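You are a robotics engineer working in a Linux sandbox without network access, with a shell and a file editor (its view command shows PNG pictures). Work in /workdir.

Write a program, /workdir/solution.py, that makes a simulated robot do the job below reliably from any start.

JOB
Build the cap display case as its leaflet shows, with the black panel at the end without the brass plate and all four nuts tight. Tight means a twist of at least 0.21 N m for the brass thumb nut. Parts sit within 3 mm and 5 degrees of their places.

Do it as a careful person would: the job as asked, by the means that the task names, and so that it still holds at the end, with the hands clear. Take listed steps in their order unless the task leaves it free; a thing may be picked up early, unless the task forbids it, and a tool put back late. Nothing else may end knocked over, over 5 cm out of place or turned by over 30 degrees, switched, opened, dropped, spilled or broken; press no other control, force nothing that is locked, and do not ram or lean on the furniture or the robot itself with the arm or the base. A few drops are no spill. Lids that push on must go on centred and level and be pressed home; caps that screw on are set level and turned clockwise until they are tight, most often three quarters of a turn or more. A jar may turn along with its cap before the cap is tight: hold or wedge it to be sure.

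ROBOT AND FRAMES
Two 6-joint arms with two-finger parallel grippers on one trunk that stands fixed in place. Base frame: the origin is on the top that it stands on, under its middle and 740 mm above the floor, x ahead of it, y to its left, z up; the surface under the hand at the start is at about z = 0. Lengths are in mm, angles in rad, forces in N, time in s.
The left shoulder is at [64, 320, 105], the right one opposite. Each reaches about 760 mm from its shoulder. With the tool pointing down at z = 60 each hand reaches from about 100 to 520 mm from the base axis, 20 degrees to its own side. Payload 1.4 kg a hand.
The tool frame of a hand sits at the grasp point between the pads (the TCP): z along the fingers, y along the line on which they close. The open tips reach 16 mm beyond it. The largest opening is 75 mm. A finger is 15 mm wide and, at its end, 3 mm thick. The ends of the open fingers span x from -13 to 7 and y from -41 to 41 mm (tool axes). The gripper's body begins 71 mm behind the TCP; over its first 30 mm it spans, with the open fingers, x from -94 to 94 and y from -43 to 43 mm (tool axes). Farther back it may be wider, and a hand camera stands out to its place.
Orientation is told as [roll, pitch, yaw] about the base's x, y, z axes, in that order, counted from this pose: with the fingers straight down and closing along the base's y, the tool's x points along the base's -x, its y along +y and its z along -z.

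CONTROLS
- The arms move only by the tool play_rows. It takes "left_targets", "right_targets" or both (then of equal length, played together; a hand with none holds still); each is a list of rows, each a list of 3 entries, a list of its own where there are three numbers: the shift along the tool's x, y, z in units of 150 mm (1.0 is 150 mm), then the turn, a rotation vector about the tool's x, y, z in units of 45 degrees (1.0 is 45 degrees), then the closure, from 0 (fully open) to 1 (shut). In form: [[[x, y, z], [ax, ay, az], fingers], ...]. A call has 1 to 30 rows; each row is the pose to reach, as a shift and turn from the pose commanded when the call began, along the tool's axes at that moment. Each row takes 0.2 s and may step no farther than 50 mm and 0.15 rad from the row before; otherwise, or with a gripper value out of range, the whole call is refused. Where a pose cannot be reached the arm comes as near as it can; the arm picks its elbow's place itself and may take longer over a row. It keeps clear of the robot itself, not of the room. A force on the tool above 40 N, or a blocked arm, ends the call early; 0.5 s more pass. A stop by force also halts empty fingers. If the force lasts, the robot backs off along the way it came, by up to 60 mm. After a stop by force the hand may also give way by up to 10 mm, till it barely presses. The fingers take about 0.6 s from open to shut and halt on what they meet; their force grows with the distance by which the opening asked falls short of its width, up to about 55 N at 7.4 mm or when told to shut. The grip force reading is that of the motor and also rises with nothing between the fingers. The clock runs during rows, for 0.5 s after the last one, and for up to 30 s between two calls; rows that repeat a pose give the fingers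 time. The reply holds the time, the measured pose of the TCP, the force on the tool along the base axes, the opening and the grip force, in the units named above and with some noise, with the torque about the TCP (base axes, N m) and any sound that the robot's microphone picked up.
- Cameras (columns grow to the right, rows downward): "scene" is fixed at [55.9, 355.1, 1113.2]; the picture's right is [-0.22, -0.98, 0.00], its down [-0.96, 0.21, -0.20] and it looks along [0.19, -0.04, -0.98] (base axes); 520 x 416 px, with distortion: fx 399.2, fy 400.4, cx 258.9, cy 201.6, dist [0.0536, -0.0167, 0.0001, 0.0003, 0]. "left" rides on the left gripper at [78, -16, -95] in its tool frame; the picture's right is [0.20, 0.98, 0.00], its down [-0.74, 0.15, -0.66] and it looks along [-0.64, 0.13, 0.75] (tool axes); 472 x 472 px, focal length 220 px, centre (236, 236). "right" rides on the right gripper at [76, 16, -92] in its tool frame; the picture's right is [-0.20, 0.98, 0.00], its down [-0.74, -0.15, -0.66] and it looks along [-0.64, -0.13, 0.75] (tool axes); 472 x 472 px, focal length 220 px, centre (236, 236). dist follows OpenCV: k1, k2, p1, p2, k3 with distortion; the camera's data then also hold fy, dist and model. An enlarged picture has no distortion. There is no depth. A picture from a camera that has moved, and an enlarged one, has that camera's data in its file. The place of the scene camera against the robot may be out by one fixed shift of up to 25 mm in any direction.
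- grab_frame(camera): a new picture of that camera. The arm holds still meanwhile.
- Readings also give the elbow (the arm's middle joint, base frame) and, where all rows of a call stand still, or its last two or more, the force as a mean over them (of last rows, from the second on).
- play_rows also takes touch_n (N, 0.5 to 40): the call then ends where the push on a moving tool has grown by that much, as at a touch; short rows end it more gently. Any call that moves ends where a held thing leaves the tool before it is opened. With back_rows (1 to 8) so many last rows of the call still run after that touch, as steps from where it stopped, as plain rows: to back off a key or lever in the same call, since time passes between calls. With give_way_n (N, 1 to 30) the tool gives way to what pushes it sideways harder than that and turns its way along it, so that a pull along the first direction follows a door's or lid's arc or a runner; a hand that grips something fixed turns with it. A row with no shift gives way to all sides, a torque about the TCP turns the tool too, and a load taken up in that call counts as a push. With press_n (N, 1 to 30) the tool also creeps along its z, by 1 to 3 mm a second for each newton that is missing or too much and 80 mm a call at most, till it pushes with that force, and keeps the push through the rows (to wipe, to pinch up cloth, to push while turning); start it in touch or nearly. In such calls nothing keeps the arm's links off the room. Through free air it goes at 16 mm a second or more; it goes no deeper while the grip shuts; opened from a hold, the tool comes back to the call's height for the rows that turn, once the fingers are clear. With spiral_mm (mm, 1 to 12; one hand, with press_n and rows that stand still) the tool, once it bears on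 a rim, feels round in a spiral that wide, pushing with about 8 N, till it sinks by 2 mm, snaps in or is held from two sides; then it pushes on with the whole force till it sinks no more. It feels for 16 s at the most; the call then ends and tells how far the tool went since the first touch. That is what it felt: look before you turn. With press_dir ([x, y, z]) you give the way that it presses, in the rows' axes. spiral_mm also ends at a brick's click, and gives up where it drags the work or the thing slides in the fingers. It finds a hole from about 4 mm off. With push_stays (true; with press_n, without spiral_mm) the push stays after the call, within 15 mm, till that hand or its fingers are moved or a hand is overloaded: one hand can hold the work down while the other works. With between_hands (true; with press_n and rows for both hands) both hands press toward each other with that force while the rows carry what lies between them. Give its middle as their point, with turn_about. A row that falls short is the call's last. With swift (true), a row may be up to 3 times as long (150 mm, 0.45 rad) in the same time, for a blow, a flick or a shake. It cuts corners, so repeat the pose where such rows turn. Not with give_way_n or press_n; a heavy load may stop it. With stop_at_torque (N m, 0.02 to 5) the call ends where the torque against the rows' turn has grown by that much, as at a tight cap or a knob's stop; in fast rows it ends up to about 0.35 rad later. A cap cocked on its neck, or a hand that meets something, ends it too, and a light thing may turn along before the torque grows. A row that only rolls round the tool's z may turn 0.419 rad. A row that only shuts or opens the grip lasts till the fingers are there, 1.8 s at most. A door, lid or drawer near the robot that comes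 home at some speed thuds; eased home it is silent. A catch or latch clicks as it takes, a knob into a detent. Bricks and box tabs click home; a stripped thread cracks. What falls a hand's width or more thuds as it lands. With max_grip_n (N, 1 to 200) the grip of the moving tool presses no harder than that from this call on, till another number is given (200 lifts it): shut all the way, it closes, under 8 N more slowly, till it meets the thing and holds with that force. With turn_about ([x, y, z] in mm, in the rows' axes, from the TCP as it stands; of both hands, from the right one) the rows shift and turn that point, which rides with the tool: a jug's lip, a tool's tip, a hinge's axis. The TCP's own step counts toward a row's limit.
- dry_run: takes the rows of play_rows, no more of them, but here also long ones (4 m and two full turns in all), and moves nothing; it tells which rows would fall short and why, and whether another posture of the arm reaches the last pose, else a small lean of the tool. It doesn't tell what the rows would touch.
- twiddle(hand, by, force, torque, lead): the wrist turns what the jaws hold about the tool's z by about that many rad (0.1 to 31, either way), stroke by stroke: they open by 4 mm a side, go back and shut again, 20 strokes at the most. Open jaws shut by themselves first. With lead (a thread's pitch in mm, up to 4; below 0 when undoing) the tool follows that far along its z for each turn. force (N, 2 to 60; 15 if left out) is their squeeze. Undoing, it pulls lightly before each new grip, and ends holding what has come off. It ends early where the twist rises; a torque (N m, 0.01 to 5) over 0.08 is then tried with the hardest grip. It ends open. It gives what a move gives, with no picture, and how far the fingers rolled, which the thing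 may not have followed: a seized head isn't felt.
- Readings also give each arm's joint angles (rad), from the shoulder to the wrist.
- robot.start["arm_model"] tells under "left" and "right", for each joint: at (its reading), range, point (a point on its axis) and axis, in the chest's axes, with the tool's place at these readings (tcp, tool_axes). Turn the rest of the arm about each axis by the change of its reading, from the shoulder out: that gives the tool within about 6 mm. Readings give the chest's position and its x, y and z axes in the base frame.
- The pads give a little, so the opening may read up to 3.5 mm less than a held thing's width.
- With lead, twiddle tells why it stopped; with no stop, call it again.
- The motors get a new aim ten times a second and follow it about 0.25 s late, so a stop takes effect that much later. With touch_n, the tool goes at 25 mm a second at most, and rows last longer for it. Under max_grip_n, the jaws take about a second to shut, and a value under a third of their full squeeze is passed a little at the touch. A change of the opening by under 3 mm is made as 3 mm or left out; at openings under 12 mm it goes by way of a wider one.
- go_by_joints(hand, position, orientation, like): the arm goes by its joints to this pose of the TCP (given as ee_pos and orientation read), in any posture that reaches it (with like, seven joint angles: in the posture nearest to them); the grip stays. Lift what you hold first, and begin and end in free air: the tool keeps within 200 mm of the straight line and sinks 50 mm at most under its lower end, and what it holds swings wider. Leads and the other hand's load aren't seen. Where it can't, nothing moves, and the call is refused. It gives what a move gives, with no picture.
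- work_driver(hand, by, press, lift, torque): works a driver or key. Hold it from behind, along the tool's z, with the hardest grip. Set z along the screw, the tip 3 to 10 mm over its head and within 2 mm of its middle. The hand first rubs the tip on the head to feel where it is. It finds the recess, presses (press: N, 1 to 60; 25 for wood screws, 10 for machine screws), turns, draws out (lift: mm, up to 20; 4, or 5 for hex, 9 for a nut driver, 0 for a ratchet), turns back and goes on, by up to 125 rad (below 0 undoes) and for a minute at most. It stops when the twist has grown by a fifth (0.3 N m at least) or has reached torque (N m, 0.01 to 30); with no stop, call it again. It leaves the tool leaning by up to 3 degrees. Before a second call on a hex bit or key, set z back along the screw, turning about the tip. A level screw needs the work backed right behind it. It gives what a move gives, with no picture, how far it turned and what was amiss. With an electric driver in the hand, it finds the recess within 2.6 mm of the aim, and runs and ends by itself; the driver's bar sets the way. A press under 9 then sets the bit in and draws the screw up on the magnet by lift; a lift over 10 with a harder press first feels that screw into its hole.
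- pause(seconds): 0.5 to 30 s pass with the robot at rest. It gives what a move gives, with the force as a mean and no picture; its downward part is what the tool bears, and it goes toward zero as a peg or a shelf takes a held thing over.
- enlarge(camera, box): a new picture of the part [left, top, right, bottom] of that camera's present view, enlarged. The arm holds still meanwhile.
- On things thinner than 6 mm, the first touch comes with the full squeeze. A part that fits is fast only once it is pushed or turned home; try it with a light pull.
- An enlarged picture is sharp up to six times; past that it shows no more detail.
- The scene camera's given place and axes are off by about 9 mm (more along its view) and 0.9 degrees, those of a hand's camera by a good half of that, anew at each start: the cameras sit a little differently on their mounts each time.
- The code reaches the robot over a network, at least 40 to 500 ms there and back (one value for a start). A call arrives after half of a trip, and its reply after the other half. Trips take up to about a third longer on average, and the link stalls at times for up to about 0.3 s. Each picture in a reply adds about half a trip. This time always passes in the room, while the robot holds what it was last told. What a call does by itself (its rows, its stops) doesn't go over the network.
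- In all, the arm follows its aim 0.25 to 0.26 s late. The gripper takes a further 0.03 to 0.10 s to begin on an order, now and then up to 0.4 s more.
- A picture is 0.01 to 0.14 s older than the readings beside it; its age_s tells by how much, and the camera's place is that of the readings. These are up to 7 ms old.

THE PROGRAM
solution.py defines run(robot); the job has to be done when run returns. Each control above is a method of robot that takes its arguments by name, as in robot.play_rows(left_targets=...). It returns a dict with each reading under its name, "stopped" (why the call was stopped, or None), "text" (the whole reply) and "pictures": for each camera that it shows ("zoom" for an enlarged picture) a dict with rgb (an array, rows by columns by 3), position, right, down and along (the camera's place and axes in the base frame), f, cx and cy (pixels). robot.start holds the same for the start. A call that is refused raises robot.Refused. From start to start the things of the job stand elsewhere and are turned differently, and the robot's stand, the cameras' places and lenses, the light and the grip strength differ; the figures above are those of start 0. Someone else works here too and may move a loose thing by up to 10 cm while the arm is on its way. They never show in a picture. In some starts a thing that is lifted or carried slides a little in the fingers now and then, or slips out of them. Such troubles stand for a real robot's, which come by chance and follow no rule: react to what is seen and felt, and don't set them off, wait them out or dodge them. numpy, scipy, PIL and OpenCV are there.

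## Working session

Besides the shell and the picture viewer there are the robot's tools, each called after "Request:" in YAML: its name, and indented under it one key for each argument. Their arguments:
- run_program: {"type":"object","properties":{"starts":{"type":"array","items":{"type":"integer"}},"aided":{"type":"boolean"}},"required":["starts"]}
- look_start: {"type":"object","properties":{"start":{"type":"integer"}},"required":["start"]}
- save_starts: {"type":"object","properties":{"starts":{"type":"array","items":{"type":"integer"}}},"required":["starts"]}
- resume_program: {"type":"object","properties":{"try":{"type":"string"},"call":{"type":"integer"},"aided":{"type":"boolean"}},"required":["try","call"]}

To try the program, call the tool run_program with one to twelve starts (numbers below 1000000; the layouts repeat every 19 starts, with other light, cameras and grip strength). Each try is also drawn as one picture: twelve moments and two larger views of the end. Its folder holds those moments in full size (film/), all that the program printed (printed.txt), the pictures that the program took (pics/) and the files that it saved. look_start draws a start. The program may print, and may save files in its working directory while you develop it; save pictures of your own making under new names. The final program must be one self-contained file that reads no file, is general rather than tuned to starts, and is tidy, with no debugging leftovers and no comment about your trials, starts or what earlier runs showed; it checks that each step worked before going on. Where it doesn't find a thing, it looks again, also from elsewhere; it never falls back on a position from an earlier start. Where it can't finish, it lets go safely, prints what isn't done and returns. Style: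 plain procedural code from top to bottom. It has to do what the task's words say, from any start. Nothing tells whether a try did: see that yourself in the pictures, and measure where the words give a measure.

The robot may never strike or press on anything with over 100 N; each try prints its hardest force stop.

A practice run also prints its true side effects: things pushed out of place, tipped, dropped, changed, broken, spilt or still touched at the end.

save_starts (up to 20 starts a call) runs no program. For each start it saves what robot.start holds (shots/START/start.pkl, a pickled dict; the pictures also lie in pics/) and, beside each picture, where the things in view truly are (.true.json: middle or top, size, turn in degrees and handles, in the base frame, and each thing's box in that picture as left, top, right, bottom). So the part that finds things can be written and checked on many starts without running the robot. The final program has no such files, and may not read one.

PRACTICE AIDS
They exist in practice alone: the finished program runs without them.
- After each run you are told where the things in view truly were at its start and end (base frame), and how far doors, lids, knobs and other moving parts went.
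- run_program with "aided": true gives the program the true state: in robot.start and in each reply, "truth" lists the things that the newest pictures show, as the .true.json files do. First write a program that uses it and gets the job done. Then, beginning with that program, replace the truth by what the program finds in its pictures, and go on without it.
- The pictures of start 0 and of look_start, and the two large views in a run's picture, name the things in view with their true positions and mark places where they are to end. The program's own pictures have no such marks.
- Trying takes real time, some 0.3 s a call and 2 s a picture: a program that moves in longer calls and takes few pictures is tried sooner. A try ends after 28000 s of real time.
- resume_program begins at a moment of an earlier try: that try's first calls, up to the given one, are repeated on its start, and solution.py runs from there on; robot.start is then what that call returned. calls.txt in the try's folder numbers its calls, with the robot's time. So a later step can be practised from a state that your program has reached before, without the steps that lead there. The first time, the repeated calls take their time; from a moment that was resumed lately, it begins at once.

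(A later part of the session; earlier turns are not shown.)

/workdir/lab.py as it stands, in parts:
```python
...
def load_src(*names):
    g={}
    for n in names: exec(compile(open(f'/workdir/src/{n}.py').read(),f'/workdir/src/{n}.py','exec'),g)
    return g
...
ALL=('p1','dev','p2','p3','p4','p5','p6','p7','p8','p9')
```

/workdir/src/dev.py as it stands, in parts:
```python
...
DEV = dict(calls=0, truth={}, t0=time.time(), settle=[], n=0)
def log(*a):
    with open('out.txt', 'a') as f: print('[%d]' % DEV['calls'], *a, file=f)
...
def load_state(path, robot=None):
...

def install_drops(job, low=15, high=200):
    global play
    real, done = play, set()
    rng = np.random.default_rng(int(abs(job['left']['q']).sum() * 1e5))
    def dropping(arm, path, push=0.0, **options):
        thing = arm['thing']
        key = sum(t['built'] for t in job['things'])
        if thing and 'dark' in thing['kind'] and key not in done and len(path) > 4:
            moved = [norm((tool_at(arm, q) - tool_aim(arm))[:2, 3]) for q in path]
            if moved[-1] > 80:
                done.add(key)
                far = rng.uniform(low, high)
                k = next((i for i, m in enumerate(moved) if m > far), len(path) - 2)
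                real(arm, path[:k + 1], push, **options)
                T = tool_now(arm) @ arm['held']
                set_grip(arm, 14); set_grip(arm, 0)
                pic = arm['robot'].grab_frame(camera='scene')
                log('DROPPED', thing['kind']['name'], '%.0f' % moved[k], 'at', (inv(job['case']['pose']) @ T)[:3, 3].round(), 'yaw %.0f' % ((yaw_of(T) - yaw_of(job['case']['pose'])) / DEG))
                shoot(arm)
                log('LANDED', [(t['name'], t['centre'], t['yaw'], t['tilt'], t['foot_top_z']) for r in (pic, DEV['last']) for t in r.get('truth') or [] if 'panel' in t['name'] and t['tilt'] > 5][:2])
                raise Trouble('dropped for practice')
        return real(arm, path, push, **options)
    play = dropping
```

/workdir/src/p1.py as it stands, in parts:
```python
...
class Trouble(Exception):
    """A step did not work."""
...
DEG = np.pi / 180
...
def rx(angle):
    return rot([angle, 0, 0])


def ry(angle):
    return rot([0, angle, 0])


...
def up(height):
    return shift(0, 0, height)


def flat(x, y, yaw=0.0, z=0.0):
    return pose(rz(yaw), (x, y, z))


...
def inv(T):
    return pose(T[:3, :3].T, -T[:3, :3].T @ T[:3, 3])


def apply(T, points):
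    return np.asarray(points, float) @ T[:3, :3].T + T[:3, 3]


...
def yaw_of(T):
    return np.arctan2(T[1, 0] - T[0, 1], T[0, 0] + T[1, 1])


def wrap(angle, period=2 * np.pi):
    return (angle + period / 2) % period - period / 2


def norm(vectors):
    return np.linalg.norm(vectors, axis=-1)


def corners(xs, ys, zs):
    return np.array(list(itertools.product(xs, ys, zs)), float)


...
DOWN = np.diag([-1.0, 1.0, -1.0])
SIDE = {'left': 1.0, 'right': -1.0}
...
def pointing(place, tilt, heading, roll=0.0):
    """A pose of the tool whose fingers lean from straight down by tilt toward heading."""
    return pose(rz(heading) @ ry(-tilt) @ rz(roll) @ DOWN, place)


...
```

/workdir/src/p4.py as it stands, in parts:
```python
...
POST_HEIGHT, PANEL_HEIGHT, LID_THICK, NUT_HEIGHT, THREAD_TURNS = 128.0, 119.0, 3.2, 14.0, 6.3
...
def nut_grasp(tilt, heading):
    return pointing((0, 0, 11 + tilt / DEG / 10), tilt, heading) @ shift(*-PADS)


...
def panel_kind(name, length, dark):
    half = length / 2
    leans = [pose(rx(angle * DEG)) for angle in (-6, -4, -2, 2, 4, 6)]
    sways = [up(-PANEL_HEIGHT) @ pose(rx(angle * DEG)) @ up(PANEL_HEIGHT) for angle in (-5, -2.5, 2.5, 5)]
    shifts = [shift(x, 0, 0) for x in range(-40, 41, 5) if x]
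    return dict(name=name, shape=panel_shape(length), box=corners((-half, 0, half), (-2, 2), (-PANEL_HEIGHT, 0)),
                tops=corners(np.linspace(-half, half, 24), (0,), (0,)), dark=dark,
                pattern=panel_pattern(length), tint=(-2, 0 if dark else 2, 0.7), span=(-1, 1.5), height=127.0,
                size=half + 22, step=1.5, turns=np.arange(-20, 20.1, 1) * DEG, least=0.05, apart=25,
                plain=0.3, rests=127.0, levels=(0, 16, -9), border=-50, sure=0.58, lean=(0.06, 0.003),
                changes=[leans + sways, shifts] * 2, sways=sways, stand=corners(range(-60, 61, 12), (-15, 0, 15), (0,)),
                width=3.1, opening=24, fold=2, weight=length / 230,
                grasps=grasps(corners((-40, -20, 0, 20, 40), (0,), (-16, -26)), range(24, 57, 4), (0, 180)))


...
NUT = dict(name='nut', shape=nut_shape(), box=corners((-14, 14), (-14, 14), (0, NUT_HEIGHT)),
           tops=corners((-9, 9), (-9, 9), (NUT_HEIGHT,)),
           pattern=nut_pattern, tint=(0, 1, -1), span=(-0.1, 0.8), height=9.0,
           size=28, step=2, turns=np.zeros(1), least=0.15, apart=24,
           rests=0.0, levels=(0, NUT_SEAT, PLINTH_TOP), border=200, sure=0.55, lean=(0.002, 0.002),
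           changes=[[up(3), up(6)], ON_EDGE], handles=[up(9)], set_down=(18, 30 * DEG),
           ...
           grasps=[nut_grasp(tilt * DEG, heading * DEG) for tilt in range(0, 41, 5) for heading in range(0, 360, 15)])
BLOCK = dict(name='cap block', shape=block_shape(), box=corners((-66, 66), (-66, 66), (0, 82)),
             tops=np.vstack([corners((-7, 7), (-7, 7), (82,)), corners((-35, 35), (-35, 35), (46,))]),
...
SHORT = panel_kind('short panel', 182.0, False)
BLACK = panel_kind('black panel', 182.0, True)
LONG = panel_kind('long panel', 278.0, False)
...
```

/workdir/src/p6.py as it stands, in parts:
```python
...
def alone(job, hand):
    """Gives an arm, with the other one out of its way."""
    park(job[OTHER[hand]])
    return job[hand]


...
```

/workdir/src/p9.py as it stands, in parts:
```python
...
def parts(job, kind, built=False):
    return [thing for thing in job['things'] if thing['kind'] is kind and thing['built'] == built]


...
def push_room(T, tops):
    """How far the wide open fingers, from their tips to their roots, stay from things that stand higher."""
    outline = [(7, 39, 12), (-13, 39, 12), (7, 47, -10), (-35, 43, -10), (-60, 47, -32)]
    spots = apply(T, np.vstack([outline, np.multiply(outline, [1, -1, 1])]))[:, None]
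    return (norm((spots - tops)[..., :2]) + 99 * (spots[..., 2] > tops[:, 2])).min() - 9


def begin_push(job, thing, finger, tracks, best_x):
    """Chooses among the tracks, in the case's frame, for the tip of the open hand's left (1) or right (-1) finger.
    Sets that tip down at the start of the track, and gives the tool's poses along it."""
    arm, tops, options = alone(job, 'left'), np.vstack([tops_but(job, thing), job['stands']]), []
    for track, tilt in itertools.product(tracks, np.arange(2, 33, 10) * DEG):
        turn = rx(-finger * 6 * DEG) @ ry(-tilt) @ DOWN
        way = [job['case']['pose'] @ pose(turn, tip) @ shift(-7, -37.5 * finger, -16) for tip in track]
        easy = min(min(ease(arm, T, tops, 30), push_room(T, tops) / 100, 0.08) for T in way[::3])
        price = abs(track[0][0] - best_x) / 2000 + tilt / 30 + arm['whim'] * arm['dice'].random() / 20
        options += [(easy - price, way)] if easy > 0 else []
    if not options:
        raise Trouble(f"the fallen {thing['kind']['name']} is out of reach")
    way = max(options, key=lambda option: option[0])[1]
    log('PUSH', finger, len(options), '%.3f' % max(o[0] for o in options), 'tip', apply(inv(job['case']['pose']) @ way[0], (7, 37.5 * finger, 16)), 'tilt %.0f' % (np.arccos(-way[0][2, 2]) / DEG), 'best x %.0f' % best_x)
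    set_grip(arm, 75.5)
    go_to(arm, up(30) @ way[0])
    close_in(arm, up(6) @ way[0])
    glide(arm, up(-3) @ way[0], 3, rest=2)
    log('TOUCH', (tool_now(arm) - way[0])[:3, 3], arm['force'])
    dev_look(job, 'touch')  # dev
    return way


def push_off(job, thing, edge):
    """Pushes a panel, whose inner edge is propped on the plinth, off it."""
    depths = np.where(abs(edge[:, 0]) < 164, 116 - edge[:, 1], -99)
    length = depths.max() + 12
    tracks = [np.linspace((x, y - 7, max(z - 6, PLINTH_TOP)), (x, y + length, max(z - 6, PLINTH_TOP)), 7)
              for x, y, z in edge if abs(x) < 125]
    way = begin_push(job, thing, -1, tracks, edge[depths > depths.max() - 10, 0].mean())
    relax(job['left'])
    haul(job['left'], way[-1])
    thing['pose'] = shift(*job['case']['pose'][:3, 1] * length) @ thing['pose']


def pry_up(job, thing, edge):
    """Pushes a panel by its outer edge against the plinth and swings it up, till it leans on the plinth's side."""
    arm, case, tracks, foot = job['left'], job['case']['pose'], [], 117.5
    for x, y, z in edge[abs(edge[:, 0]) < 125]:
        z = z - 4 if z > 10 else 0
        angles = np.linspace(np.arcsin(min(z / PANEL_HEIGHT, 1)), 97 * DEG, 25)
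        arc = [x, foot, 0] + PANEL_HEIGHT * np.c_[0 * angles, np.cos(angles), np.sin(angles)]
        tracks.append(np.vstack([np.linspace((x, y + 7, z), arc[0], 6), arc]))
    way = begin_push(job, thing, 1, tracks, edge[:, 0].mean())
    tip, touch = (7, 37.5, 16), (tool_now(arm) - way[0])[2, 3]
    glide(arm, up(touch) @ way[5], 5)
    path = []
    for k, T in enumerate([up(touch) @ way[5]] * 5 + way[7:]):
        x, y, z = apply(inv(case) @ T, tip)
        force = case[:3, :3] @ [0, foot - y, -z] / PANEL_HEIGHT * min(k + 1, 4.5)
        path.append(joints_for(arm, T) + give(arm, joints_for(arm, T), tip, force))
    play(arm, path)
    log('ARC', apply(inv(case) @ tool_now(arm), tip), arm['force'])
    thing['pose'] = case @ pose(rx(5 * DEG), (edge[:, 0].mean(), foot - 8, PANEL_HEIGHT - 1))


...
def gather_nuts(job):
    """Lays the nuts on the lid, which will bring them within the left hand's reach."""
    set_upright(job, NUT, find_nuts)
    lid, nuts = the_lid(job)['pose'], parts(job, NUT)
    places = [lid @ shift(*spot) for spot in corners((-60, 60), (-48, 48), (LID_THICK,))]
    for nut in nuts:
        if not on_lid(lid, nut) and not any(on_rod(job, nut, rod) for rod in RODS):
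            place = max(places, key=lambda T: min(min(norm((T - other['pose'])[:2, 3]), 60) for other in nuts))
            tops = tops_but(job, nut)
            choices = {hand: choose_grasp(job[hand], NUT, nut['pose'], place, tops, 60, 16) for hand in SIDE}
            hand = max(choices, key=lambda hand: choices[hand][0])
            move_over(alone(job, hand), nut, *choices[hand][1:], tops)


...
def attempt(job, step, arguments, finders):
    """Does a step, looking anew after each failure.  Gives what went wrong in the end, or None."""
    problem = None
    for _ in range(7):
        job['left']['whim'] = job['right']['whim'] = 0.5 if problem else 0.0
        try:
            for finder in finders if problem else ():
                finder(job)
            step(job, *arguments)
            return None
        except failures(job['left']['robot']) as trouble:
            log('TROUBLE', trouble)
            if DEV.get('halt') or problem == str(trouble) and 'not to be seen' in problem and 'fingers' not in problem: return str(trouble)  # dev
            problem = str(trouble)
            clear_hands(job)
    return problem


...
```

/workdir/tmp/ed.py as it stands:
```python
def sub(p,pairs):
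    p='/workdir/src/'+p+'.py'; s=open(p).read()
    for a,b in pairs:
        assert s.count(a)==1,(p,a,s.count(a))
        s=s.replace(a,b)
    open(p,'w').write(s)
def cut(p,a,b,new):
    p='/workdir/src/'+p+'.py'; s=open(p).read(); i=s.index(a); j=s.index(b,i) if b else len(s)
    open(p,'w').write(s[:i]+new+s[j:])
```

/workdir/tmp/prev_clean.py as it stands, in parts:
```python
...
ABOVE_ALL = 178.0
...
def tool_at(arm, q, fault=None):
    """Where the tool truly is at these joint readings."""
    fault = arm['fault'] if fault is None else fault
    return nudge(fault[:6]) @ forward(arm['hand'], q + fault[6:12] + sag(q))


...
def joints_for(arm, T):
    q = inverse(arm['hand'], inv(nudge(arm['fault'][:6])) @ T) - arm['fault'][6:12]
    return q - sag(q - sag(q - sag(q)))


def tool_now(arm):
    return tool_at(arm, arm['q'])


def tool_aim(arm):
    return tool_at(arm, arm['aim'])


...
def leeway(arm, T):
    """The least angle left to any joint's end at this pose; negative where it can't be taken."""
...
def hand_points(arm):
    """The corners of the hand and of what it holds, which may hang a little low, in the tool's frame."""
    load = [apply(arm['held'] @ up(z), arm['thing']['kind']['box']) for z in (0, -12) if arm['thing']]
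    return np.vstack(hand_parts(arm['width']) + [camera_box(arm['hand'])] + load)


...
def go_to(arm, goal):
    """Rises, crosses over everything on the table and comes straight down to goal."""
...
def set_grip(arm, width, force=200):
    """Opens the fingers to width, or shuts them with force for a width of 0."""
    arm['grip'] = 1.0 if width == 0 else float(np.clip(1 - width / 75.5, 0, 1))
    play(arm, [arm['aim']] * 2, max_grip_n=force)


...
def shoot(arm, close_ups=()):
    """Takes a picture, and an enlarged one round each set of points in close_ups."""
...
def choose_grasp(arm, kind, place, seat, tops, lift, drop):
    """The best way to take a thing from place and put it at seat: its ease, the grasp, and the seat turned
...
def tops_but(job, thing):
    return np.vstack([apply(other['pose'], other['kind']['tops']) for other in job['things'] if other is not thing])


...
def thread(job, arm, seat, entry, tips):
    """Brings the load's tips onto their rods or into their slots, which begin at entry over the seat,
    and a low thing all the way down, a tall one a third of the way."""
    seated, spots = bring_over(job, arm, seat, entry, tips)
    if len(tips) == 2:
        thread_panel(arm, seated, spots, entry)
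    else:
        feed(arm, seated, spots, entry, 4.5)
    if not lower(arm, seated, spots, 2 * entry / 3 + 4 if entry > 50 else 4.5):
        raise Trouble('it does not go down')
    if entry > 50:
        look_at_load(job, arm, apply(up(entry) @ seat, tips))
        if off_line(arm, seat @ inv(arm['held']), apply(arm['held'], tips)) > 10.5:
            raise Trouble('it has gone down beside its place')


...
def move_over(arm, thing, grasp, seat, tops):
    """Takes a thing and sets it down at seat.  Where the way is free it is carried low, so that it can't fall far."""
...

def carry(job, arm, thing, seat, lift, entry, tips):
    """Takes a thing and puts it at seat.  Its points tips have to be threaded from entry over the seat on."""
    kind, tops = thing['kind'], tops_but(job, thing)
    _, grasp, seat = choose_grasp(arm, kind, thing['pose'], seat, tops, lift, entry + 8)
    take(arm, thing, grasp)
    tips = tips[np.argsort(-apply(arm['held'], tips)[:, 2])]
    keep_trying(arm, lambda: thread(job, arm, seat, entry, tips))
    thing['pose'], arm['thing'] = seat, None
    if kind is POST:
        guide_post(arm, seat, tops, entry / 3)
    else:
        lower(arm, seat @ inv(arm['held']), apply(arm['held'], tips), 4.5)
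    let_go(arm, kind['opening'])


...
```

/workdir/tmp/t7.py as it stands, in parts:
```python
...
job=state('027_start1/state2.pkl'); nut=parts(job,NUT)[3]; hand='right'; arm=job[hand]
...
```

View /workdir/tmp/a.png

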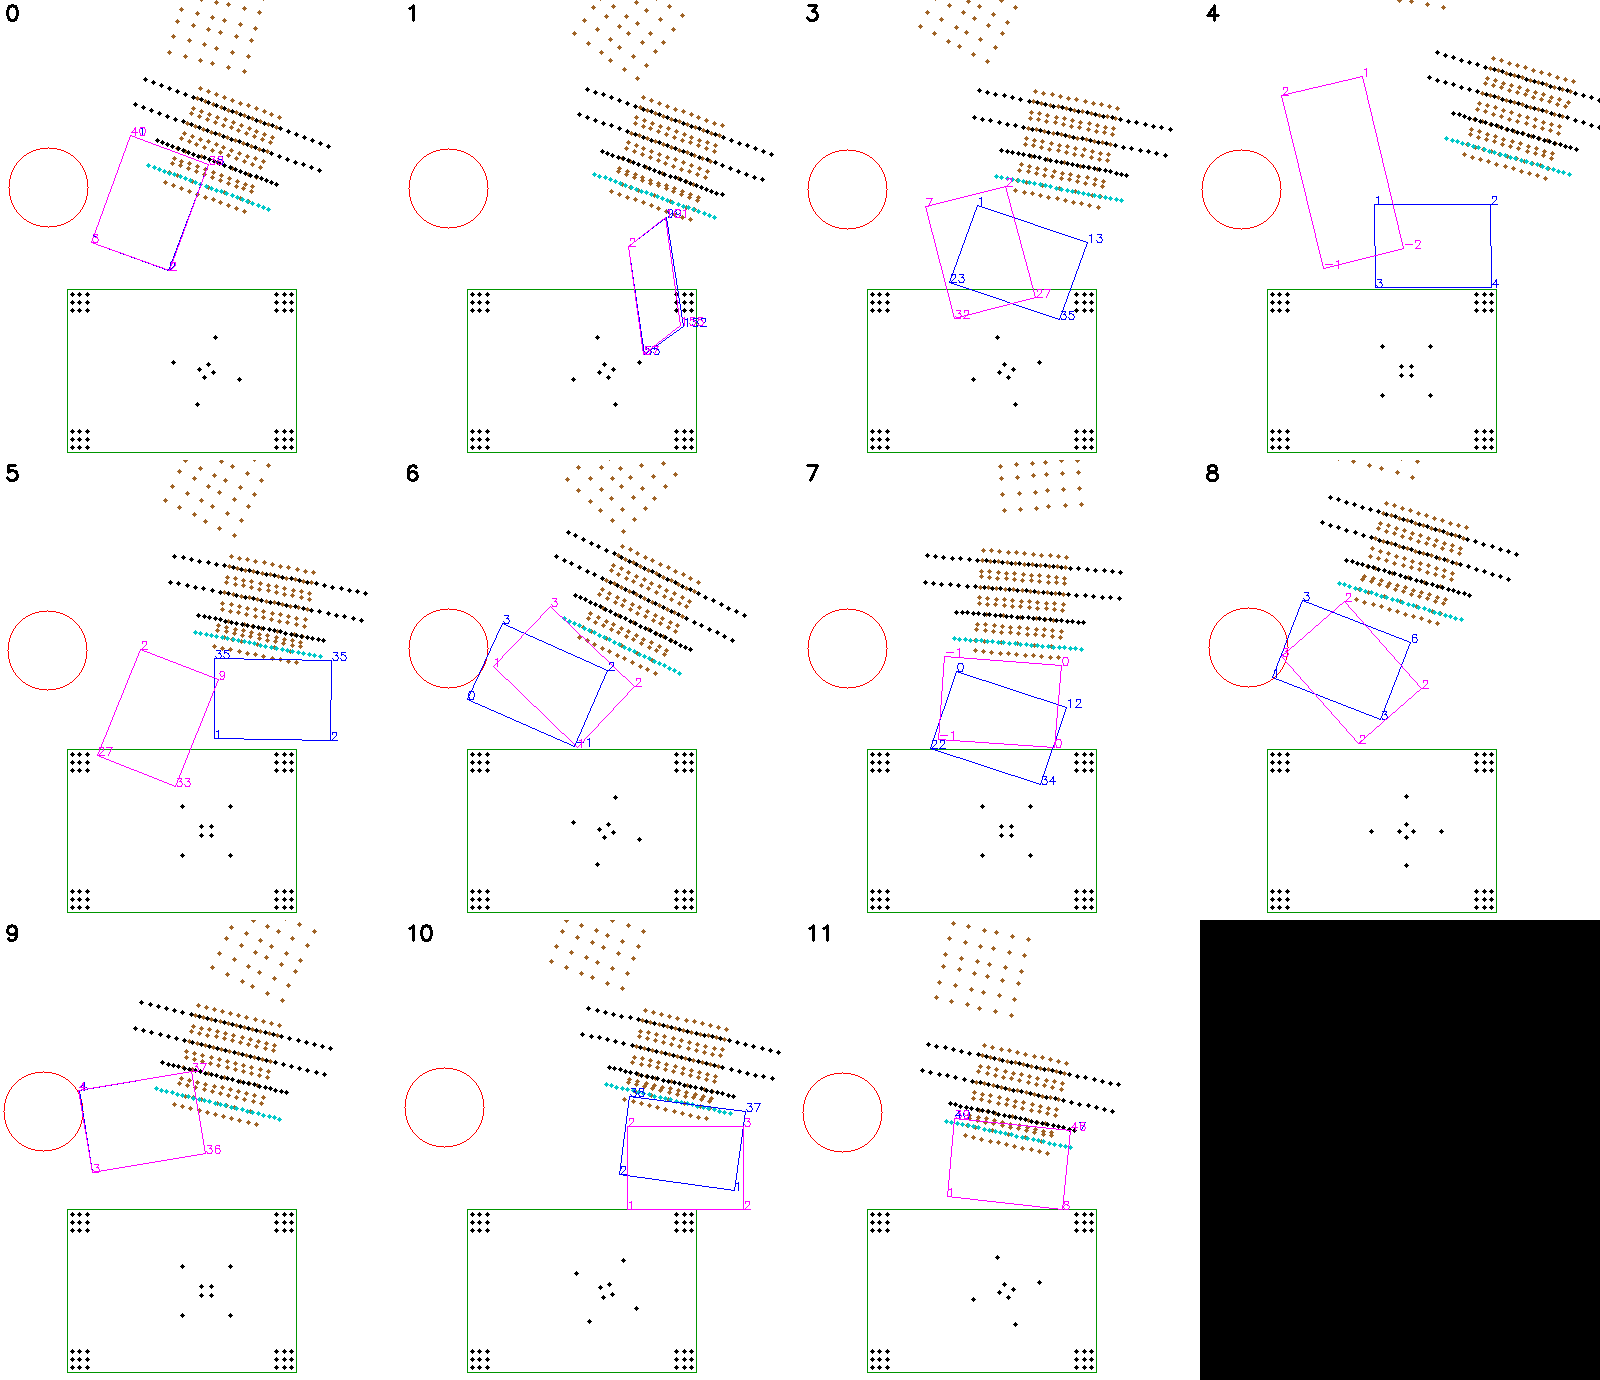

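```bash
cd /workdir; cp -r src src_old8; cat tmp/ed.py; cat mk.sh; cat > tmp/e.py <<'E'
import sys; sys.path.insert(0,'/workdir/tmp')
from ed import *
sub('p4',[("pointing((0, 0, 11 + tilt / DEG / 10), tilt, heading)","pointing((0, 0, 11 + abs(tilt) / DEG / 10), tilt, heading)"),
("""                changes=[leans + sways, shifts] * 2, sways=sways, stand=corners(range(-60, 61, 12), (-15, 0, 15), (0,)),
                width=3.1, opening=24, fold=2, weight=length / 230,
""","""                changes=[leans + sways, shifts] * 2, sways=sways, stand=corners(range(-70, 71, 7), (-10, 0, 10), (0,)),
                width=3.1, opening=24, fold=2, weight=length / 230,
"""),
("""BLOCK = dict(name='cap block',""","""NUT_AT_FOOT = dict(NUT, grasps=[nut_grasp(-tilt * DEG, heading * DEG)
                                for tilt in range(10, 51, 5) for heading in range(0, 360, 15)])
BLOCK = dict(name='cap block',""")])
sub('p9',[("""            choices = {hand: choose_grasp(job[hand], NUT, nut['pose'], place, tops, 60, 16) for hand in SIDE}
            hand = max(choices, key=lambda hand: choices[hand][0])
            move_over(alone(job, hand), nut, *choices[hand][1:], tops)
""","""            choices = []
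            for kind in NUT, NUT_AT_FOOT:
                choices += [(*choose_grasp(job[hand], kind, nut['pose'], place, tops, 60, 16), hand) for hand in SIDE]
                worth, grasp, seat, hand = max(choices, key=lambda choice: choice[0])
                if worth > 0:
                    break
            move_over(alone(job, hand), nut, grasp, seat, tops)
"""),
('''    """Lays the nuts on the lid, which will bring them within the left hand's reach."""''',
'''    """Lays the nuts on the lid, which will bring them within the left hand's reach.
    One that lies too near an arm's foot is taken with the fingers pointing back."""'''),
("""(spots[..., 2] > tops[:, 2])).min() - 9
""","""(spots[..., 2] > tops[:, 2])).min() - 2
"""),
("def begin_push(job, thing, finger, tracks, best_x):","def begin_push(job, thing, finger, roll, tracks, best_x):"),
("turn = rx(-finger * 6 * DEG) @ ry(-tilt) @ DOWN","turn = rx(roll) @ ry(-tilt) @ DOWN"),
("way = begin_push(job, thing, -1, tracks,","way = begin_push(job, thing, -1, 6 * DEG, tracks,"),
("    way = begin_push(job, thing, 1, tracks, edge[:, 0].mean())","    way = begin_push(job, thing, 1, edge[:, 2].mean() / PANEL_HEIGHT - 7 * DEG, tracks, edge[:, 0].mean())"),
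])
sub('p8',[('''def carry(job, arm, thing, seat, lift, entry, tips):''','''def cross_gap(job, arm):
    """Carries a panel from the rack to the case, parallel to the case's side: so it can be set up again if it falls."""
    case, load = job['case']['pose'], tool_aim(arm) @ arm['held']
    turn = yaw_of(inv(case) @ load)
    stops = [case @ flat(55, y, turn - wrap(turn, np.pi), ABOVE_ALL + 13 + PANEL_HEIGHT) for y in (230, 100)]
    for stop in stops if (inv(case) @ load)[1, 3] > 230 else ():
        if leeway(arm, stop @ inv(arm['held'])) > 0.02:
            go_to(arm, stop @ inv(arm['held']))


def carry(job, arm, thing, seat, lift, entry, tips):'''),
("""    tips = tips[np.argsort(-apply(arm['held'], tips)[:, 2])]
""","""    if len(tips) == 2:
        cross_gap(job, arm)
    tips = tips[np.argsort(-apply(arm['held'], tips)[:, 2])]
""")])
E
python3 tmp/e.py; grep -h "^\[.*grasp .*panel" runs/046_start*/out.txt runs/043*/out.txt | cut -d' ' -f2- | sort | uniq -c | sort -k2,4 | head -70
```

```text
def sub(p,pairs):
    p='/workdir/src/'+p+'.py'; s=open(p).read()
    for a,b in pairs:
        assert s.count(a)==1,(p,a,s.count(a))
        s=s.replace(a,b)
    open(p,'w').write(s)
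def cut(p,a,b,new):
    p='/workdir/src/'+p+'.py'; s=open(p).read(); i=s.index(a); j=s.index(b,i) if b else len(s)
    open(p,'w').write(s[:i]+new+s[j:])
#!/bin/bash
# usage: mk.sh [state.pkl to resume from] [last step]
cd /workdir
{ cat src/p1.py; if [ -n "$1" ]; then echo "RESUME = '/workdir/runs/$1'"; else echo "RESUME = None"; fi; echo "LAST = ${2:-99}"; echo "PRE = \"$3\""; cat src/dev.py src/p2.py src/p3.py src/p4.py src/p5.py src/p6.py src/p7.py; [ -f src/p8.py ] && cat src/p8.py; cat src/p9.py; } > solution.py
python3 -c "import sys;sys.path.insert(0,'/workdir');import solution" && wc -l solution.py
      1 grasp black panel 0.04 tilt 48 [  0.   0. -26.]
      1 grasp black panel 0.07 tilt 48 [  0.   0. -16.]
      1 grasp black panel 0.07 tilt 52 [  0.   0. -16.]
      2 grasp black panel 0.08 tilt 44 [  0.   0. -26.]
      3 grasp black panel 0.06 tilt 52 [  0.   0. -16.]
      8 grasp black panel 0.08 tilt 48 [  0.   0. -16.]
      1 grasp long panel 0.07 tilt 52 [ 40.   0. -16.]
      1 grasp long panel 0.15 tilt 36 [ 40.   0. -26.]
      1 grasp long panel 0.17 tilt 36 [ 40.   0. -26.]
      2 grasp long panel 0.07 tilt 52 [ 40.   0. -26.]
      4 grasp long panel 0.07 tilt 56 [ 40.   0. -16.]
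      5 grasp long panel 0.08 tilt 52 [ 40.   0. -26.]
      9 grasp long panel 0.18 tilt 36 [ 40.   0. -26.]
      1 grasp short panel 0.13 tilt 28 [  0.   0. -26.]
      1 grasp short panel 0.13 tilt 32 [-40.   0. -26.]
      1 grasp short panel 0.14 tilt 36 [-20.   0. -16.]
      1 grasp short panel 0.15 tilt 40 [-20.   0. -26.]
      1 grasp short panel 0.16 tilt 36 [-20.   0. -26.]
      1 grasp short panel 0.16 tilt 40 [-20.   0. -26.]
      1 grasp short panel 0.17 tilt 32 [-20.   0. -26.]
      1 grasp short panel 0.18 tilt 32 [  0.   0. -16.]
      1 grasp short panel 0.18 tilt 36 [-20.   0. -26.]
      1 grasp short panel 0.20 tilt 32 [-20.   0. -26.]
      1 grasp short panel 0.20 tilt 36 [-20.   0. -16.]
      1 grasp short panel 0.20 tilt 36 [-20.   0. -26.]
      1 grasp short panel 0.22 tilt 36 [-20.   0. -16.]
      1 grasp short panel 0.26 tilt 36 [-20.   0. -26.]
      1 grasp short panel 0.26 tilt 40 [-20.   0. -16.]
      2 grasp short panel 0.17 tilt 32 [  0.   0. -16.]
      3 grasp short panel 0.16 tilt 28 [  0.   0. -26.]
      3 grasp short panel 0.22 tilt 36 [-20.   0. -26.]
      3 grasp short panel 0.23 tilt 36 [-20.   0. -26.]
```

```bash
cd /workdir; cat > tmp/t3.py <<'E'
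from lab import *
import re
G=load_src(*ALL)
import os; os.chdir('/workdir/tmp')
exec('''
def fake(arm,path,push=0.,**o):
    for q in path:
        assert not np.isnan(q[0])
        arm['aim']=arm['q']=q; T=tool_at(arm,q); REC.append((leeway(arm,T),apply(T,hand_points(arm))[:,2].min()))
play=fake
_travel=travel
def travel(*a,**k): NOTE.append('travel'); _travel(*a,**k)
import glob
for f in sorted(glob.glob('/workdir/runs/043_start*/state1[0123].pkl')+glob.glob('/workdir/runs/046_start*/state10.pkl')):
    job,k,dev=load_state(f); k=int(f[-6:-4]); arm=job['left']
    kind=[SHORT,BLACK,LONG,LONG][k-10]
    seat=[flat(146*job['plate'],0,np.pi/2),flat(-146*job['plate'],0,np.pi/2),flat(0,-98),flat(0,98)][k-10]
    seat=job['case']['pose']@up(143)@seat
    w,grasp,seat,thing=max(((*choose_grasp(arm,kind,t['pose'],seat,tops_but(job,t),130,128),t) for t in parts(job,kind)),key=lambda x:x[0])
    arm['thing'],arm['held'],arm['width']=thing,inv(grasp),2.
    out=[]
    for new in 0,1:
        arm['aim']=arm['q']=joints_for(arm,up(30)@thing['pose']@grasp); REC=[];NOTE=[]
        if new:
            cross_gap(job,arm); NOTE.append('|'); p=inv(job['case']['pose'])@tool_aim(arm)@arm['held']; NOTE.append('%d'%p[1,3])
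        gaps=[gap for gap in range(14,33,2) if leeway(arm,up(120+gap+4)@seat@grasp)>0.01]
        go_to(arm,up(120+max(gaps,default=8)+4)@seat@grasp)
        out.append((len(REC),round(min(r[0] for r in REC),2),' '.join(NOTE)))
    print(f[14:],'y0 %d'%(inv(job['case']['pose'])@thing['pose'])[1,3],out)
''',G)
E
python3 -c "import sys; sys.path.insert(0,'.'); exec(open('tmp/t3.py').read())" | sed 's/np.float64//g'
```

```text
043_start72/state10.pkl y0 253 [(42, (0.03), ''), (66, (0.02), '| 100')]
043_start72/state11.pkl y0 292 [(53, (0.02), 'travel'), (83, (0.02), '| 100 travel')]
043_start72/state12.pkl y0 327 [(83, (0.02), 'travel'), (73, (0.02), '| 100 travel')]
043_start72/state13.pkl y0 364 [(37, (0.02), ''), (44, (0.02), '| 100')]
043_start75/state10.pkl y0 312 [(43, (0.0), ''), (66, (0.07), '| 100')]
043_start75/state11.pkl y0 349 [(56, (0.01), 'travel'), (85, (0.01), '| 100 travel')]
043_start75/state12.pkl y0 386 [(89, (0.04), 'travel'), (76, (0.04), '| 100 travel')]
043_start75/state13.pkl y0 422 [(40, (0.03), ''), (47, (0.03), '| 100')]
043_start78/state10.pkl y0 241 [(43, (0.05), ''), (68, (0.05), '| 100')]
043_start78/state11.pkl y0 281 [(58, (0.02), 'travel'), (84, (0.02), '| 100 travel')]
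043_start78/state12.pkl y0 317 [(87, (0.02), 'travel'), (74, (0.02), '| 100 travel')]
043_start78/state13.pkl y0 353 [(67, (0.04), 'travel'), (68, (0.04), 'travel | 100')]
043_start79/state10.pkl y0 258 [(44, (0.01), ''), (54, (0.04), '| 230')]
043_start79/state11.pkl y0 296 [(55, (0.02), 'travel'), (82, (0.02), '| 100 travel')]
043_start79/state12.pkl y0 333 [(83, (0.01), 'travel'), (74, (0.01), '| 100 travel')]
043_start79/state13.pkl y0 371 [(37, (0.04), ''), (45, (0.04), '| 100')]
043_start81/state10.pkl y0 257 [(45, (0.06), ''), (64, (0.05), '| 100')]
043_start81/state11.pkl y0 294 [(54, (0.02), 'travel'), (83, (0.02), '| 100 travel')]
043_start81/state12.pkl y0 331 [(85, (0.02), 'travel'), (74, (0.02), '| 100 travel')]
043_start81/state13.pkl y0 369 [(37, (0.05), ''), (44, (0.05), '| 100')]
043_start83/state10.pkl y0 267 [(48, (0.01), 'travel'), (48, (0.01), '| 267 travel')]
043_start83/state11.pkl y0 303 [(55, (0.01), 'travel'), (81, (0.01), '| 100 travel')]
043_start83/state12.pkl y0 341 [(79, (0.02), 'travel'), (72, (0.02), '| 100 travel')]
043_start83/state13.pkl y0 379 [(54, (0.02), 'travel'), (47, (0.02), '| 100 travel')]
043_start84/state10.pkl y0 326 [(59, (0.01), 'travel'), (83, (0.01), 'travel | 100')]
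043_start84/state11.pkl y0 362 [(58, (0.02), 'travel'), (85, (0.02), '| 100 travel')]
043_start84/state12.pkl y0 399 [(88, (0.01), 'travel'), (76, (0.01), '| 100 travel')]
043_start84/state13.pkl y0 435 [(40, (0.01), ''), (47, (0.01), '| 100')]
043_start85/state10.pkl y0 266 [(44, (0.0), ''), (65, (0.05), '| 100')]
043_start85/state11.pkl y0 304 [(55, (0.01), 'travel'), (81, (0.01), '| 100 travel')]
043_start85/state12.pkl y0 341 [(81, (0.04), 'travel'), (73, (0.04), '| 100 travel')]
043_start85/state13.pkl y0 379 [(37, (0.06), ''), (44, (0.06), '| 100')]
043_start87/state10.pkl y0 223 [(48, (0.01), 'travel'), (48, (0.01), '| 223 travel')]
043_start87/state11.pkl y0 248 [(54, (0.02), 'travel'), (81, (0.02), '| 100 travel')]
043_start87/state12.pkl y0 285 [(75, (0.02), 'travel'), (71, (0.02), '| 100 travel')]
043_start87/state13.pkl y0 322 [(33, (0.04), ''), (41, (0.04), '| 100')]
043_start88/state10.pkl y0 278 [(54, (0.02), 'travel'), (54, (0.02), '| 278 travel')]
043_start88/state11.pkl y0 315 [(56, (0.02), 'travel'), (82, (0.02), '| 100 travel')]
043_start88/state12.pkl y0 352 [(82, (0.01), 'travel'), (72, (0.01), '| 100 travel')]
043_start88/state13.pkl y0 389 [(37, (0.05), ''), (45, (0.05), '| 100')]
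043_start90/state10.pkl y0 254 [(43, (0.04), ''), (65, (0.03), '| 100')]
043_start90/state11.pkl y0 289 [(53, (0.02), 'travel'), (82, (0.02), '| 100 travel')]
043_start90/state12.pkl y0 326 [(83, (0.02), 'travel'), (72, (0.02), '| 100 travel')]
043_start90/state13.pkl y0 364 [(37, (0.03), ''), (44, (0.03), '| 100')]
046_start0/state10.pkl y0 262 [(48, (0.03), 'travel'), (55, (0.03), 'travel | 230 travel')]
046_start1/state10.pkl y0 250 [(48, (0.08), 'travel'), (57, (0.02), '| 230')]
046_start10/state10.pkl y0 274 [(51, (0.03), 'travel'), (51, (0.03), '| 229 travel')]
046_start11/state10.pkl y0 223 [(46, (0.02), 'travel'), (46, (0.02), '| 223 travel')]
046_start3/state10.pkl y0 260 [(44, (0.05), ''), (65, (0.03), '| 100')]
046_start4/state10.pkl y0 306 [(59, (0.08), 'travel'), (60, (0.03), '| 230')]
046_start5/state10.pkl y0 266 [(50, (0.01), 'travel'), (50, (0.01), '| 266 travel')]
046_start6/state10.pkl y0 264 [(51, (0.05), 'travel'), (68, (0.04), '| 100')]
046_start7/state10.pkl y0 267 [(49, (0.01), 'travel'), (49, (0.01), '| 267 travel')]
046_start8/state10.pkl y0 327 [(61, (0.01), 'travel'), (85, (0.01), 'travel | 100')]
046_start9/state10.pkl y0 267 [(43, (0.0), ''), (65, (0.05), '| 100')]
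```

```bash
cd /workdir; cat > tmp/e.py <<'E'
import sys; sys.path.insert(0,'/workdir/tmp')
from ed import *
cut('dev','def install_drops',None,'''def install_drops(job, low=15, high=170):
    global play
    real = play
    rng = np.random.default_rng(int(abs(job['left']['q']).sum() * 1e5))
    todo = {5 + rng.integers(2): rng.uniform(low, high), 7 + rng.integers(2): rng.uniform(low, high + 60)}
    def dropping(arm, path, push=0.0, **options):
        thing = arm['thing']
        key = sum(t['built'] for t in job['things']) - 1
        if thing and 'dark' in thing['kind'] and key in todo:
            moved = [norm((tool_at(arm, q) @ arm['held'] - thing['pose'])[:2, 3]) for q in path]
            k = next((i for i, m in enumerate(moved) if m > todo[key]), None)
            if k is not None:
                del todo[key]
                real(arm, path[:k + 1], push, **options)
                T = tool_now(arm) @ arm['held']
                set_grip(arm, 14); set_grip(arm, 0)
                pic = arm['robot'].grab_frame(camera='scene')
                log('DROPPED', thing['kind']['name'], '%.0f' % moved[k], 'at', (inv(job['case']['pose']) @ T)[:3, 3].round(), 'yaw %.0f' % ((yaw_of(T) - yaw_of(job['case']['pose'])) / DEG))
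                shoot(arm)
                log('LANDED', [(t['name'], t['centre'], t['yaw'], t['tilt'], t['foot_top_z']) for r in (pic, DEV['last']) for t in r.get('truth') or [] if 'panel' in t['name'] and 5 < t['tilt'] < 178][:2])
                raise Trouble('dropped for practice')
        return real(arm, path, push, **options)
    play = dropping
''')
sub('p9',[("if DEV.get('halt') or problem == str(trouble) and 'not to be seen' in problem and 'fingers' not in problem: return str(trouble)  # dev",
"if DEV.get('halt') or 'panel is not to be seen' in str(trouble) and 'fingers' not in str(trouble) or problem == str(trouble) and ('not to be seen' in problem or 'fallen' in problem) and 'fingers' not in problem: return str(trouble)  # dev")])
E
python3 tmp/e.py; sed -n 645,662p runs/046_start2/calls.txt; ./mk.sh 046_start2/state2.pkl 2 "resync(job,robot); find_lid(job); find_nuts(job)"
```

```text
645 1107.3 s enlarge
646 1108.7 s play_rows
647 1109.5 s go_by_joints
648 1113.2 s play_rows
649 1118.4 s play_rows
650 1118.5 s grab_frame
651 1118.6 s enlarge
652 1118.7 s enlarge
653 1123.3 s play_rows
654 1123.4 s grab_frame
655 1123.5 s enlarge
656 1123.6 s enlarge
657 1127.6 s play_rows
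658 1127.7 s grab_frame
659 1127.8 s enlarge
660 1127.8 s enlarge
661 1130.3 s play_rows
662 1130.3 s grab_frame
2346 solution.py
```

Request:
resume_program:
  try: "046_start2"
  call: 649
  aided: true

```text
start 2: the program ran to its end; ended at 2766 s after 919 calls; force stops 1, the hardest at 40 N; side effects: none; picture: runs/047_start2/film.png
truly, at the start (base frame, mm): case plinth middle [336.0, 219.0, 79.0], turned -92.0 degrees; slotted post middle [102.0, 525.0, 76.0], turned -61.0 degrees; slotted post middle [158.0, 555.0, 76.0], turned -61.0 degrees; slotted post middle [133.0, 469.0, 76.0], turned -61.0 degrees; slotted post middle [189.0, 499.0, 76.0], turned -61.0 degrees; short panel middle [424.0, 385.0, 67.0], turned -2.0 degrees; back panel middle [423.0, 417.0, 68.0], turned -2.0 degrees; long panel middle [425.0, 455.0, 68.0], turned -2.0 degrees; long panel middle [426.0, 493.0, 68.0], turned -2.0 degrees; cap block middle [491.0, 610.0, 41.0], turned -180.0 degrees; case lid middle [280.0, -79.0, 14.0], turned 84.0 degrees; brass thumb nut middle [201.0, -282.0, 7.0], turned 46.0 degrees; brass thumb nut middle [321.0, -269.0, 7.0], turned 44.0 degrees; brass thumb nut middle [384.0, -329.0, 7.0], turned -127.0 degrees; brass thumb nut middle [491.0, -252.0, 7.0], turned 0.0 degrees; post holder middle [145.0, 512.0, 14.0], turned -61.0 degrees
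truly, at the end (base frame, mm): case plinth middle [336.0, 219.0, 79.0], turned -92.0 degrees; slotted post middle [102.0, 525.0, 76.0], turned -61.0 degrees; slotted post middle [158.0, 555.0, 76.0], turned -61.0 degrees; slotted post middle [133.0, 469.0, 76.0], turned -61.0 degrees; slotted post middle [189.0, 499.0, 76.0], turned -61.0 degrees; short panel middle [424.0, 385.0, 67.0], turned -2.0 degrees; back panel middle [423.0, 417.0, 68.0], turned -2.0 degrees; long panel middle [425.0, 455.0, 68.0], turned -2.0 degrees; long panel middle [426.0, 493.0, 68.0], turned -2.0 degrees; cap block middle [491.0, 610.0, 41.0], turned -180.0 degrees; case lid middle [280.0, -79.0, 14.0], turned 84.0 degrees; brass thumb nut middle [343.0, -35.0, 10.0], turned -44.0 degrees; brass thumb nut middle [214.0, -118.0, 10.0], turned 39.0 degrees; brass thumb nut middle [224.0, -22.0, 10.0], turned -179.0 degrees; brass thumb nut middle [335.0, -130.0, 10.0], turned 74.0 degrees; post holder middle [145.0, 512.0, 14.0], turned -61.0 degrees
calls 1404 real 825
```

```bash
cd /workdir; grep -v -E "collar|locate" runs/047_start2/out.txt | cut -c1-200 | head -80; cat runs/047_start2/printed.txt | tail -3
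```

```text
[540] SURVEY nut 10 [  64.33  324.33 -412.65 -152.65   -0.  ] (0, 147.2, 24.0)
[596] SURVEY nut 10 [ 184.88  444.88 -399.74 -139.74   -0.  ] (0, 147.2, 24.0)
[654] SURVEY nut 10 [ 247.67  507.67 -458.74 -198.74   -0.  ] (0, 147.2, 24.0)
[703] SURVEY nut 10 [ 355.12  615.12 -382.42 -122.42    0.  ] (0, 147.2, 24.0)
[723] SURVEY nut 10 [  60  660 -440  140    0] (0, 147.2, 24.0)
[764] STEP 2 gathering the nuts
[767] NOTE right hand out of reach, approached as far as the arm can row 11 (row 11: the arm would meet the robot's body; short by 6.0 mm and 0.035 rad)
[769] NOTE right hand out of reach, approached as far as the arm can row 1 (row 1: the arm would meet the robot's body; short by 5.0 mm and 0.017 rad)
[772] hover nut [ 128.7 -323.     0. ] d [ 0. -0. -0.] [0.2 0.3 0. ] yaw -0.0 lean [-0. -0.] agree 0.60 err[-1.  1.]
[773] NOTE right hand out of reach, approached as far as the arm can row 6 (row 6: the arm would meet the robot's body; short by 3.0 mm and 0.0 rad)
[775] NOTE right hand out of reach, approached as far as the arm can row 1 (row 1: the arm would meet the robot's body; short by 3.0 mm and 0.0 rad)
[780] MISS 4 [[-1.18  0.12 17.02]]
[780] TROUBLE something is in the way
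[837] hover nut [ 128.8 -323.1   -0. ] d [-0.  0. -0.] [ 0.4  0.6 -0. ] yaw 0.4 lean [0. 0.] agree 0.64 err[-1.  1.]
[838] NOTE right hand out of reach, approached as far as the arm can row 5 (row 5: the arm would meet the robot's body; short by 4.0 mm and 0.0 rad)
[840] NOTE right hand out of reach, approached as far as the arm can row 2 (row 2: the arm would meet the robot's body; short by 6.0 mm and 0.017 rad)
[845] MISS 4 [[ 0.7  -2.34 18.48]]
[845] TROUBLE something is in the way
[900] NOTE right hand out of reach, approached as far as the arm can row 8 (row 8: the arm would meet the robot's body; short by 6.0 mm and 0.035 rad)
[902] NOTE right hand out of reach, approached as far as the arm can row 1 (row 1: the arm would meet the robot's body; short by 5.0 mm and 0.017 rad)
[905] hover nut [ 128.7 -323.2   -0. ] d [ 0. -0. -0.] [ 0.2  0.2 -0. ] yaw 0.7 lean [-0. -0.] agree 0.61 err[-1.  1.]
[906] NOTE right hand out of reach, approached as far as the arm can row 6 (row 6: the arm would meet the robot's body; short by 4.0 mm and 0.0 rad)
[908] NOTE right hand out of reach, approached as far as the arm can row 1 (row 1: the arm would meet the robot's body; short by 3.0 mm and 0.0 rad)
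[913] MISS 4 [[-0.81  0.26 16.11]]
[913] TROUBLE something is in the way
[969] NOTE right hand out of reach, approached as far as the arm can row 22 (row 22: the arm would meet the robot's body; short by 7.0 mm and 0.035 rad)
[971] NOTE right hand out of reach, approached as far as the arm can row 1 (row 1: the arm would meet the robot's body; short by 5.0 mm and 0.035 rad)
[974] hover nut [ 128.6 -323.2    0. ] d [-0.  0. -0.] [0.2 0.3 0. ] yaw 0.9 lean [0. 0.] agree 0.59 err[-1.  1.]
[975] NOTE right hand out of reach, approached as far as the arm can row 5 (row 5: the arm would meet the robot's body; short by 6.0 mm and 0.0 rad)
[977] NOTE right hand out of reach, approached as far as the arm can row 2 (row 2: the arm would meet the robot's body; short by 3.0 mm and 0.0 rad)
[982] MISS 4 [[-1.35 -1.24 21.61]]
[982] TROUBLE something is in the way
[1042] hover nut [ 128.9 -323.2    0.1] d [-0.  0.  0.] [0.4 0.5 0.1] yaw 1.0 lean [0. 0.] agree 0.88 err[-1.  1.]
[1059] STOPPED play_rows stopped in row 1 (right hand): the force on the tool passed its limit at 40 N (the readings are from after the stop); the commanded pose is now the measured one
[1060] TROUBLE the arm was stopped in row 1 (right hand): the force on the tool passed its limit at 40 N (the readings are from after the stop); the commanded pose is now the measured one
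[1119] hover nut [ 145.2 -331.6    0. ] d [-0. -0. -0.] [-0.3 -0.1  0. ] yaw 1.1 lean [-0.  0.] agree 0.83 err[-1.  1.]
[1122] gripped 27.0 [ 0.19 -0.29  0.08  0.17 -0.75  0.65]
[1123] lifted [ 0.56 -0.63  0.71] [-1.3 -0.2 -0.3] 27.0
[1125] STOPPED play_rows stopped in row 9 (right hand): the held thing left the tool; the commanded pose is now the measured one
[1125] NOTE heard thud
[1126] AGAIN the arm was stopped in row 9 (right hand): the held thing left the tool; the commanded pose is now the measured one
[1126] TROUBLE the arm was stopped in row 9 (right hand): the held thing left the tool; the commanded pose is now the measured one
[1182] SURVEY nut 10 [  51.66  311.66 -490.43 -230.43    0.02] (0, 147.2, 24.0)
[1211] TURN right -1.54 from [ 219.85 -408.88   13.91] [-0. -0. -1.] tilt 35 to [ 308.71 -269.46   17.9 ] [ 0.98  0.12 -0.17] tilt 45
[1216] hover nut [ 219.3 -409.    14. ] d [-0. -0. -0.] [-0.5  0.1 -0.1] yaw -9.9 lean [-0. -0.] agree 0.72 err[-2.  1.]
[1219] gripped 26.7 [-0.47  0.08 -0.03  0.58  0.44  0.76]
[1220] lifted [-0.02 -1.1   0.66] [-0.8  0.1 -2.2] 26.7
[1224] lower 6.8 [[-0.9, -1.0, 6.8]] [0.3 0.3 0.3] 26.7
[1225] lower -2.1 [[-0.8, -0.3, -2.1]] [ 0.5 -1.3  0.7] 26.7
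[1289] SURVEY nut 10 [ 185.55  445.55 -398.62 -138.62    0.12] (0, 147.2, 24.0)
[1328] TURN right -0.31 from [ 304.9  -274.51   13.47] [ 1.    0.08 -0.  ] tilt 15 to [ 302.84 -270.18   10.69] [0.5  0.06 0.87] tilt 45
[1333] hover nut [ 304.3 -274.1   13.5] d [-0.1  0.  -0. ] [-0.   0.5 -0.6] yaw 4.8 lean [57.1  4.8] agree 0.88 err[-1.  0.]
[1336] gripped 25.1 [ 0.01  0.23 -0.11  0.59  0.68  0.89]
[1337] lifted [-1.39  0.66 -2.55] [-0.5 -0.1 -2. ] 25.1
[1337] low way
[1341] lower 7.4 [[-1.2, -0.3, 7.4]] [-0.7  0.1  0.9] 25.1
[1342] lower -2.1 [[-1.3, -0.2, -2.1]] [ 0.  -0.6  0.7] 25.1
[1389] hover nut [ 300.  -270.4    0. ] d [-0.  0.  0.] [0.8 0.8 0. ] yaw 5.6 lean [0. 0.] agree 0.92 err[-2.  1.]
[1392] gripped 26.7 [ 0.14 -0.11 -0.07 -0.46  0.66 -0.26]
[1393] lifted [ 0.54  0.18 -0.82] [ 0.  -0.4 -1.9] 26.7
[1393] low way
[1398] lower 7.2 [[-1.2, 1.3, 7.2]] [-0.9  0.1 -0.3] 26.4
[1399] lower 1.1 [[-1.2, 1.2, 1.1]] [-1.6 -0.3  2.6] 26.4
[1402] CHECKPOINT 3 real 823 s
calls 1404 real 825
```

```bash
cd /workdir; ./mk.sh "" 13 "install_drops(job)"
```

```text
2346 solution.py
```

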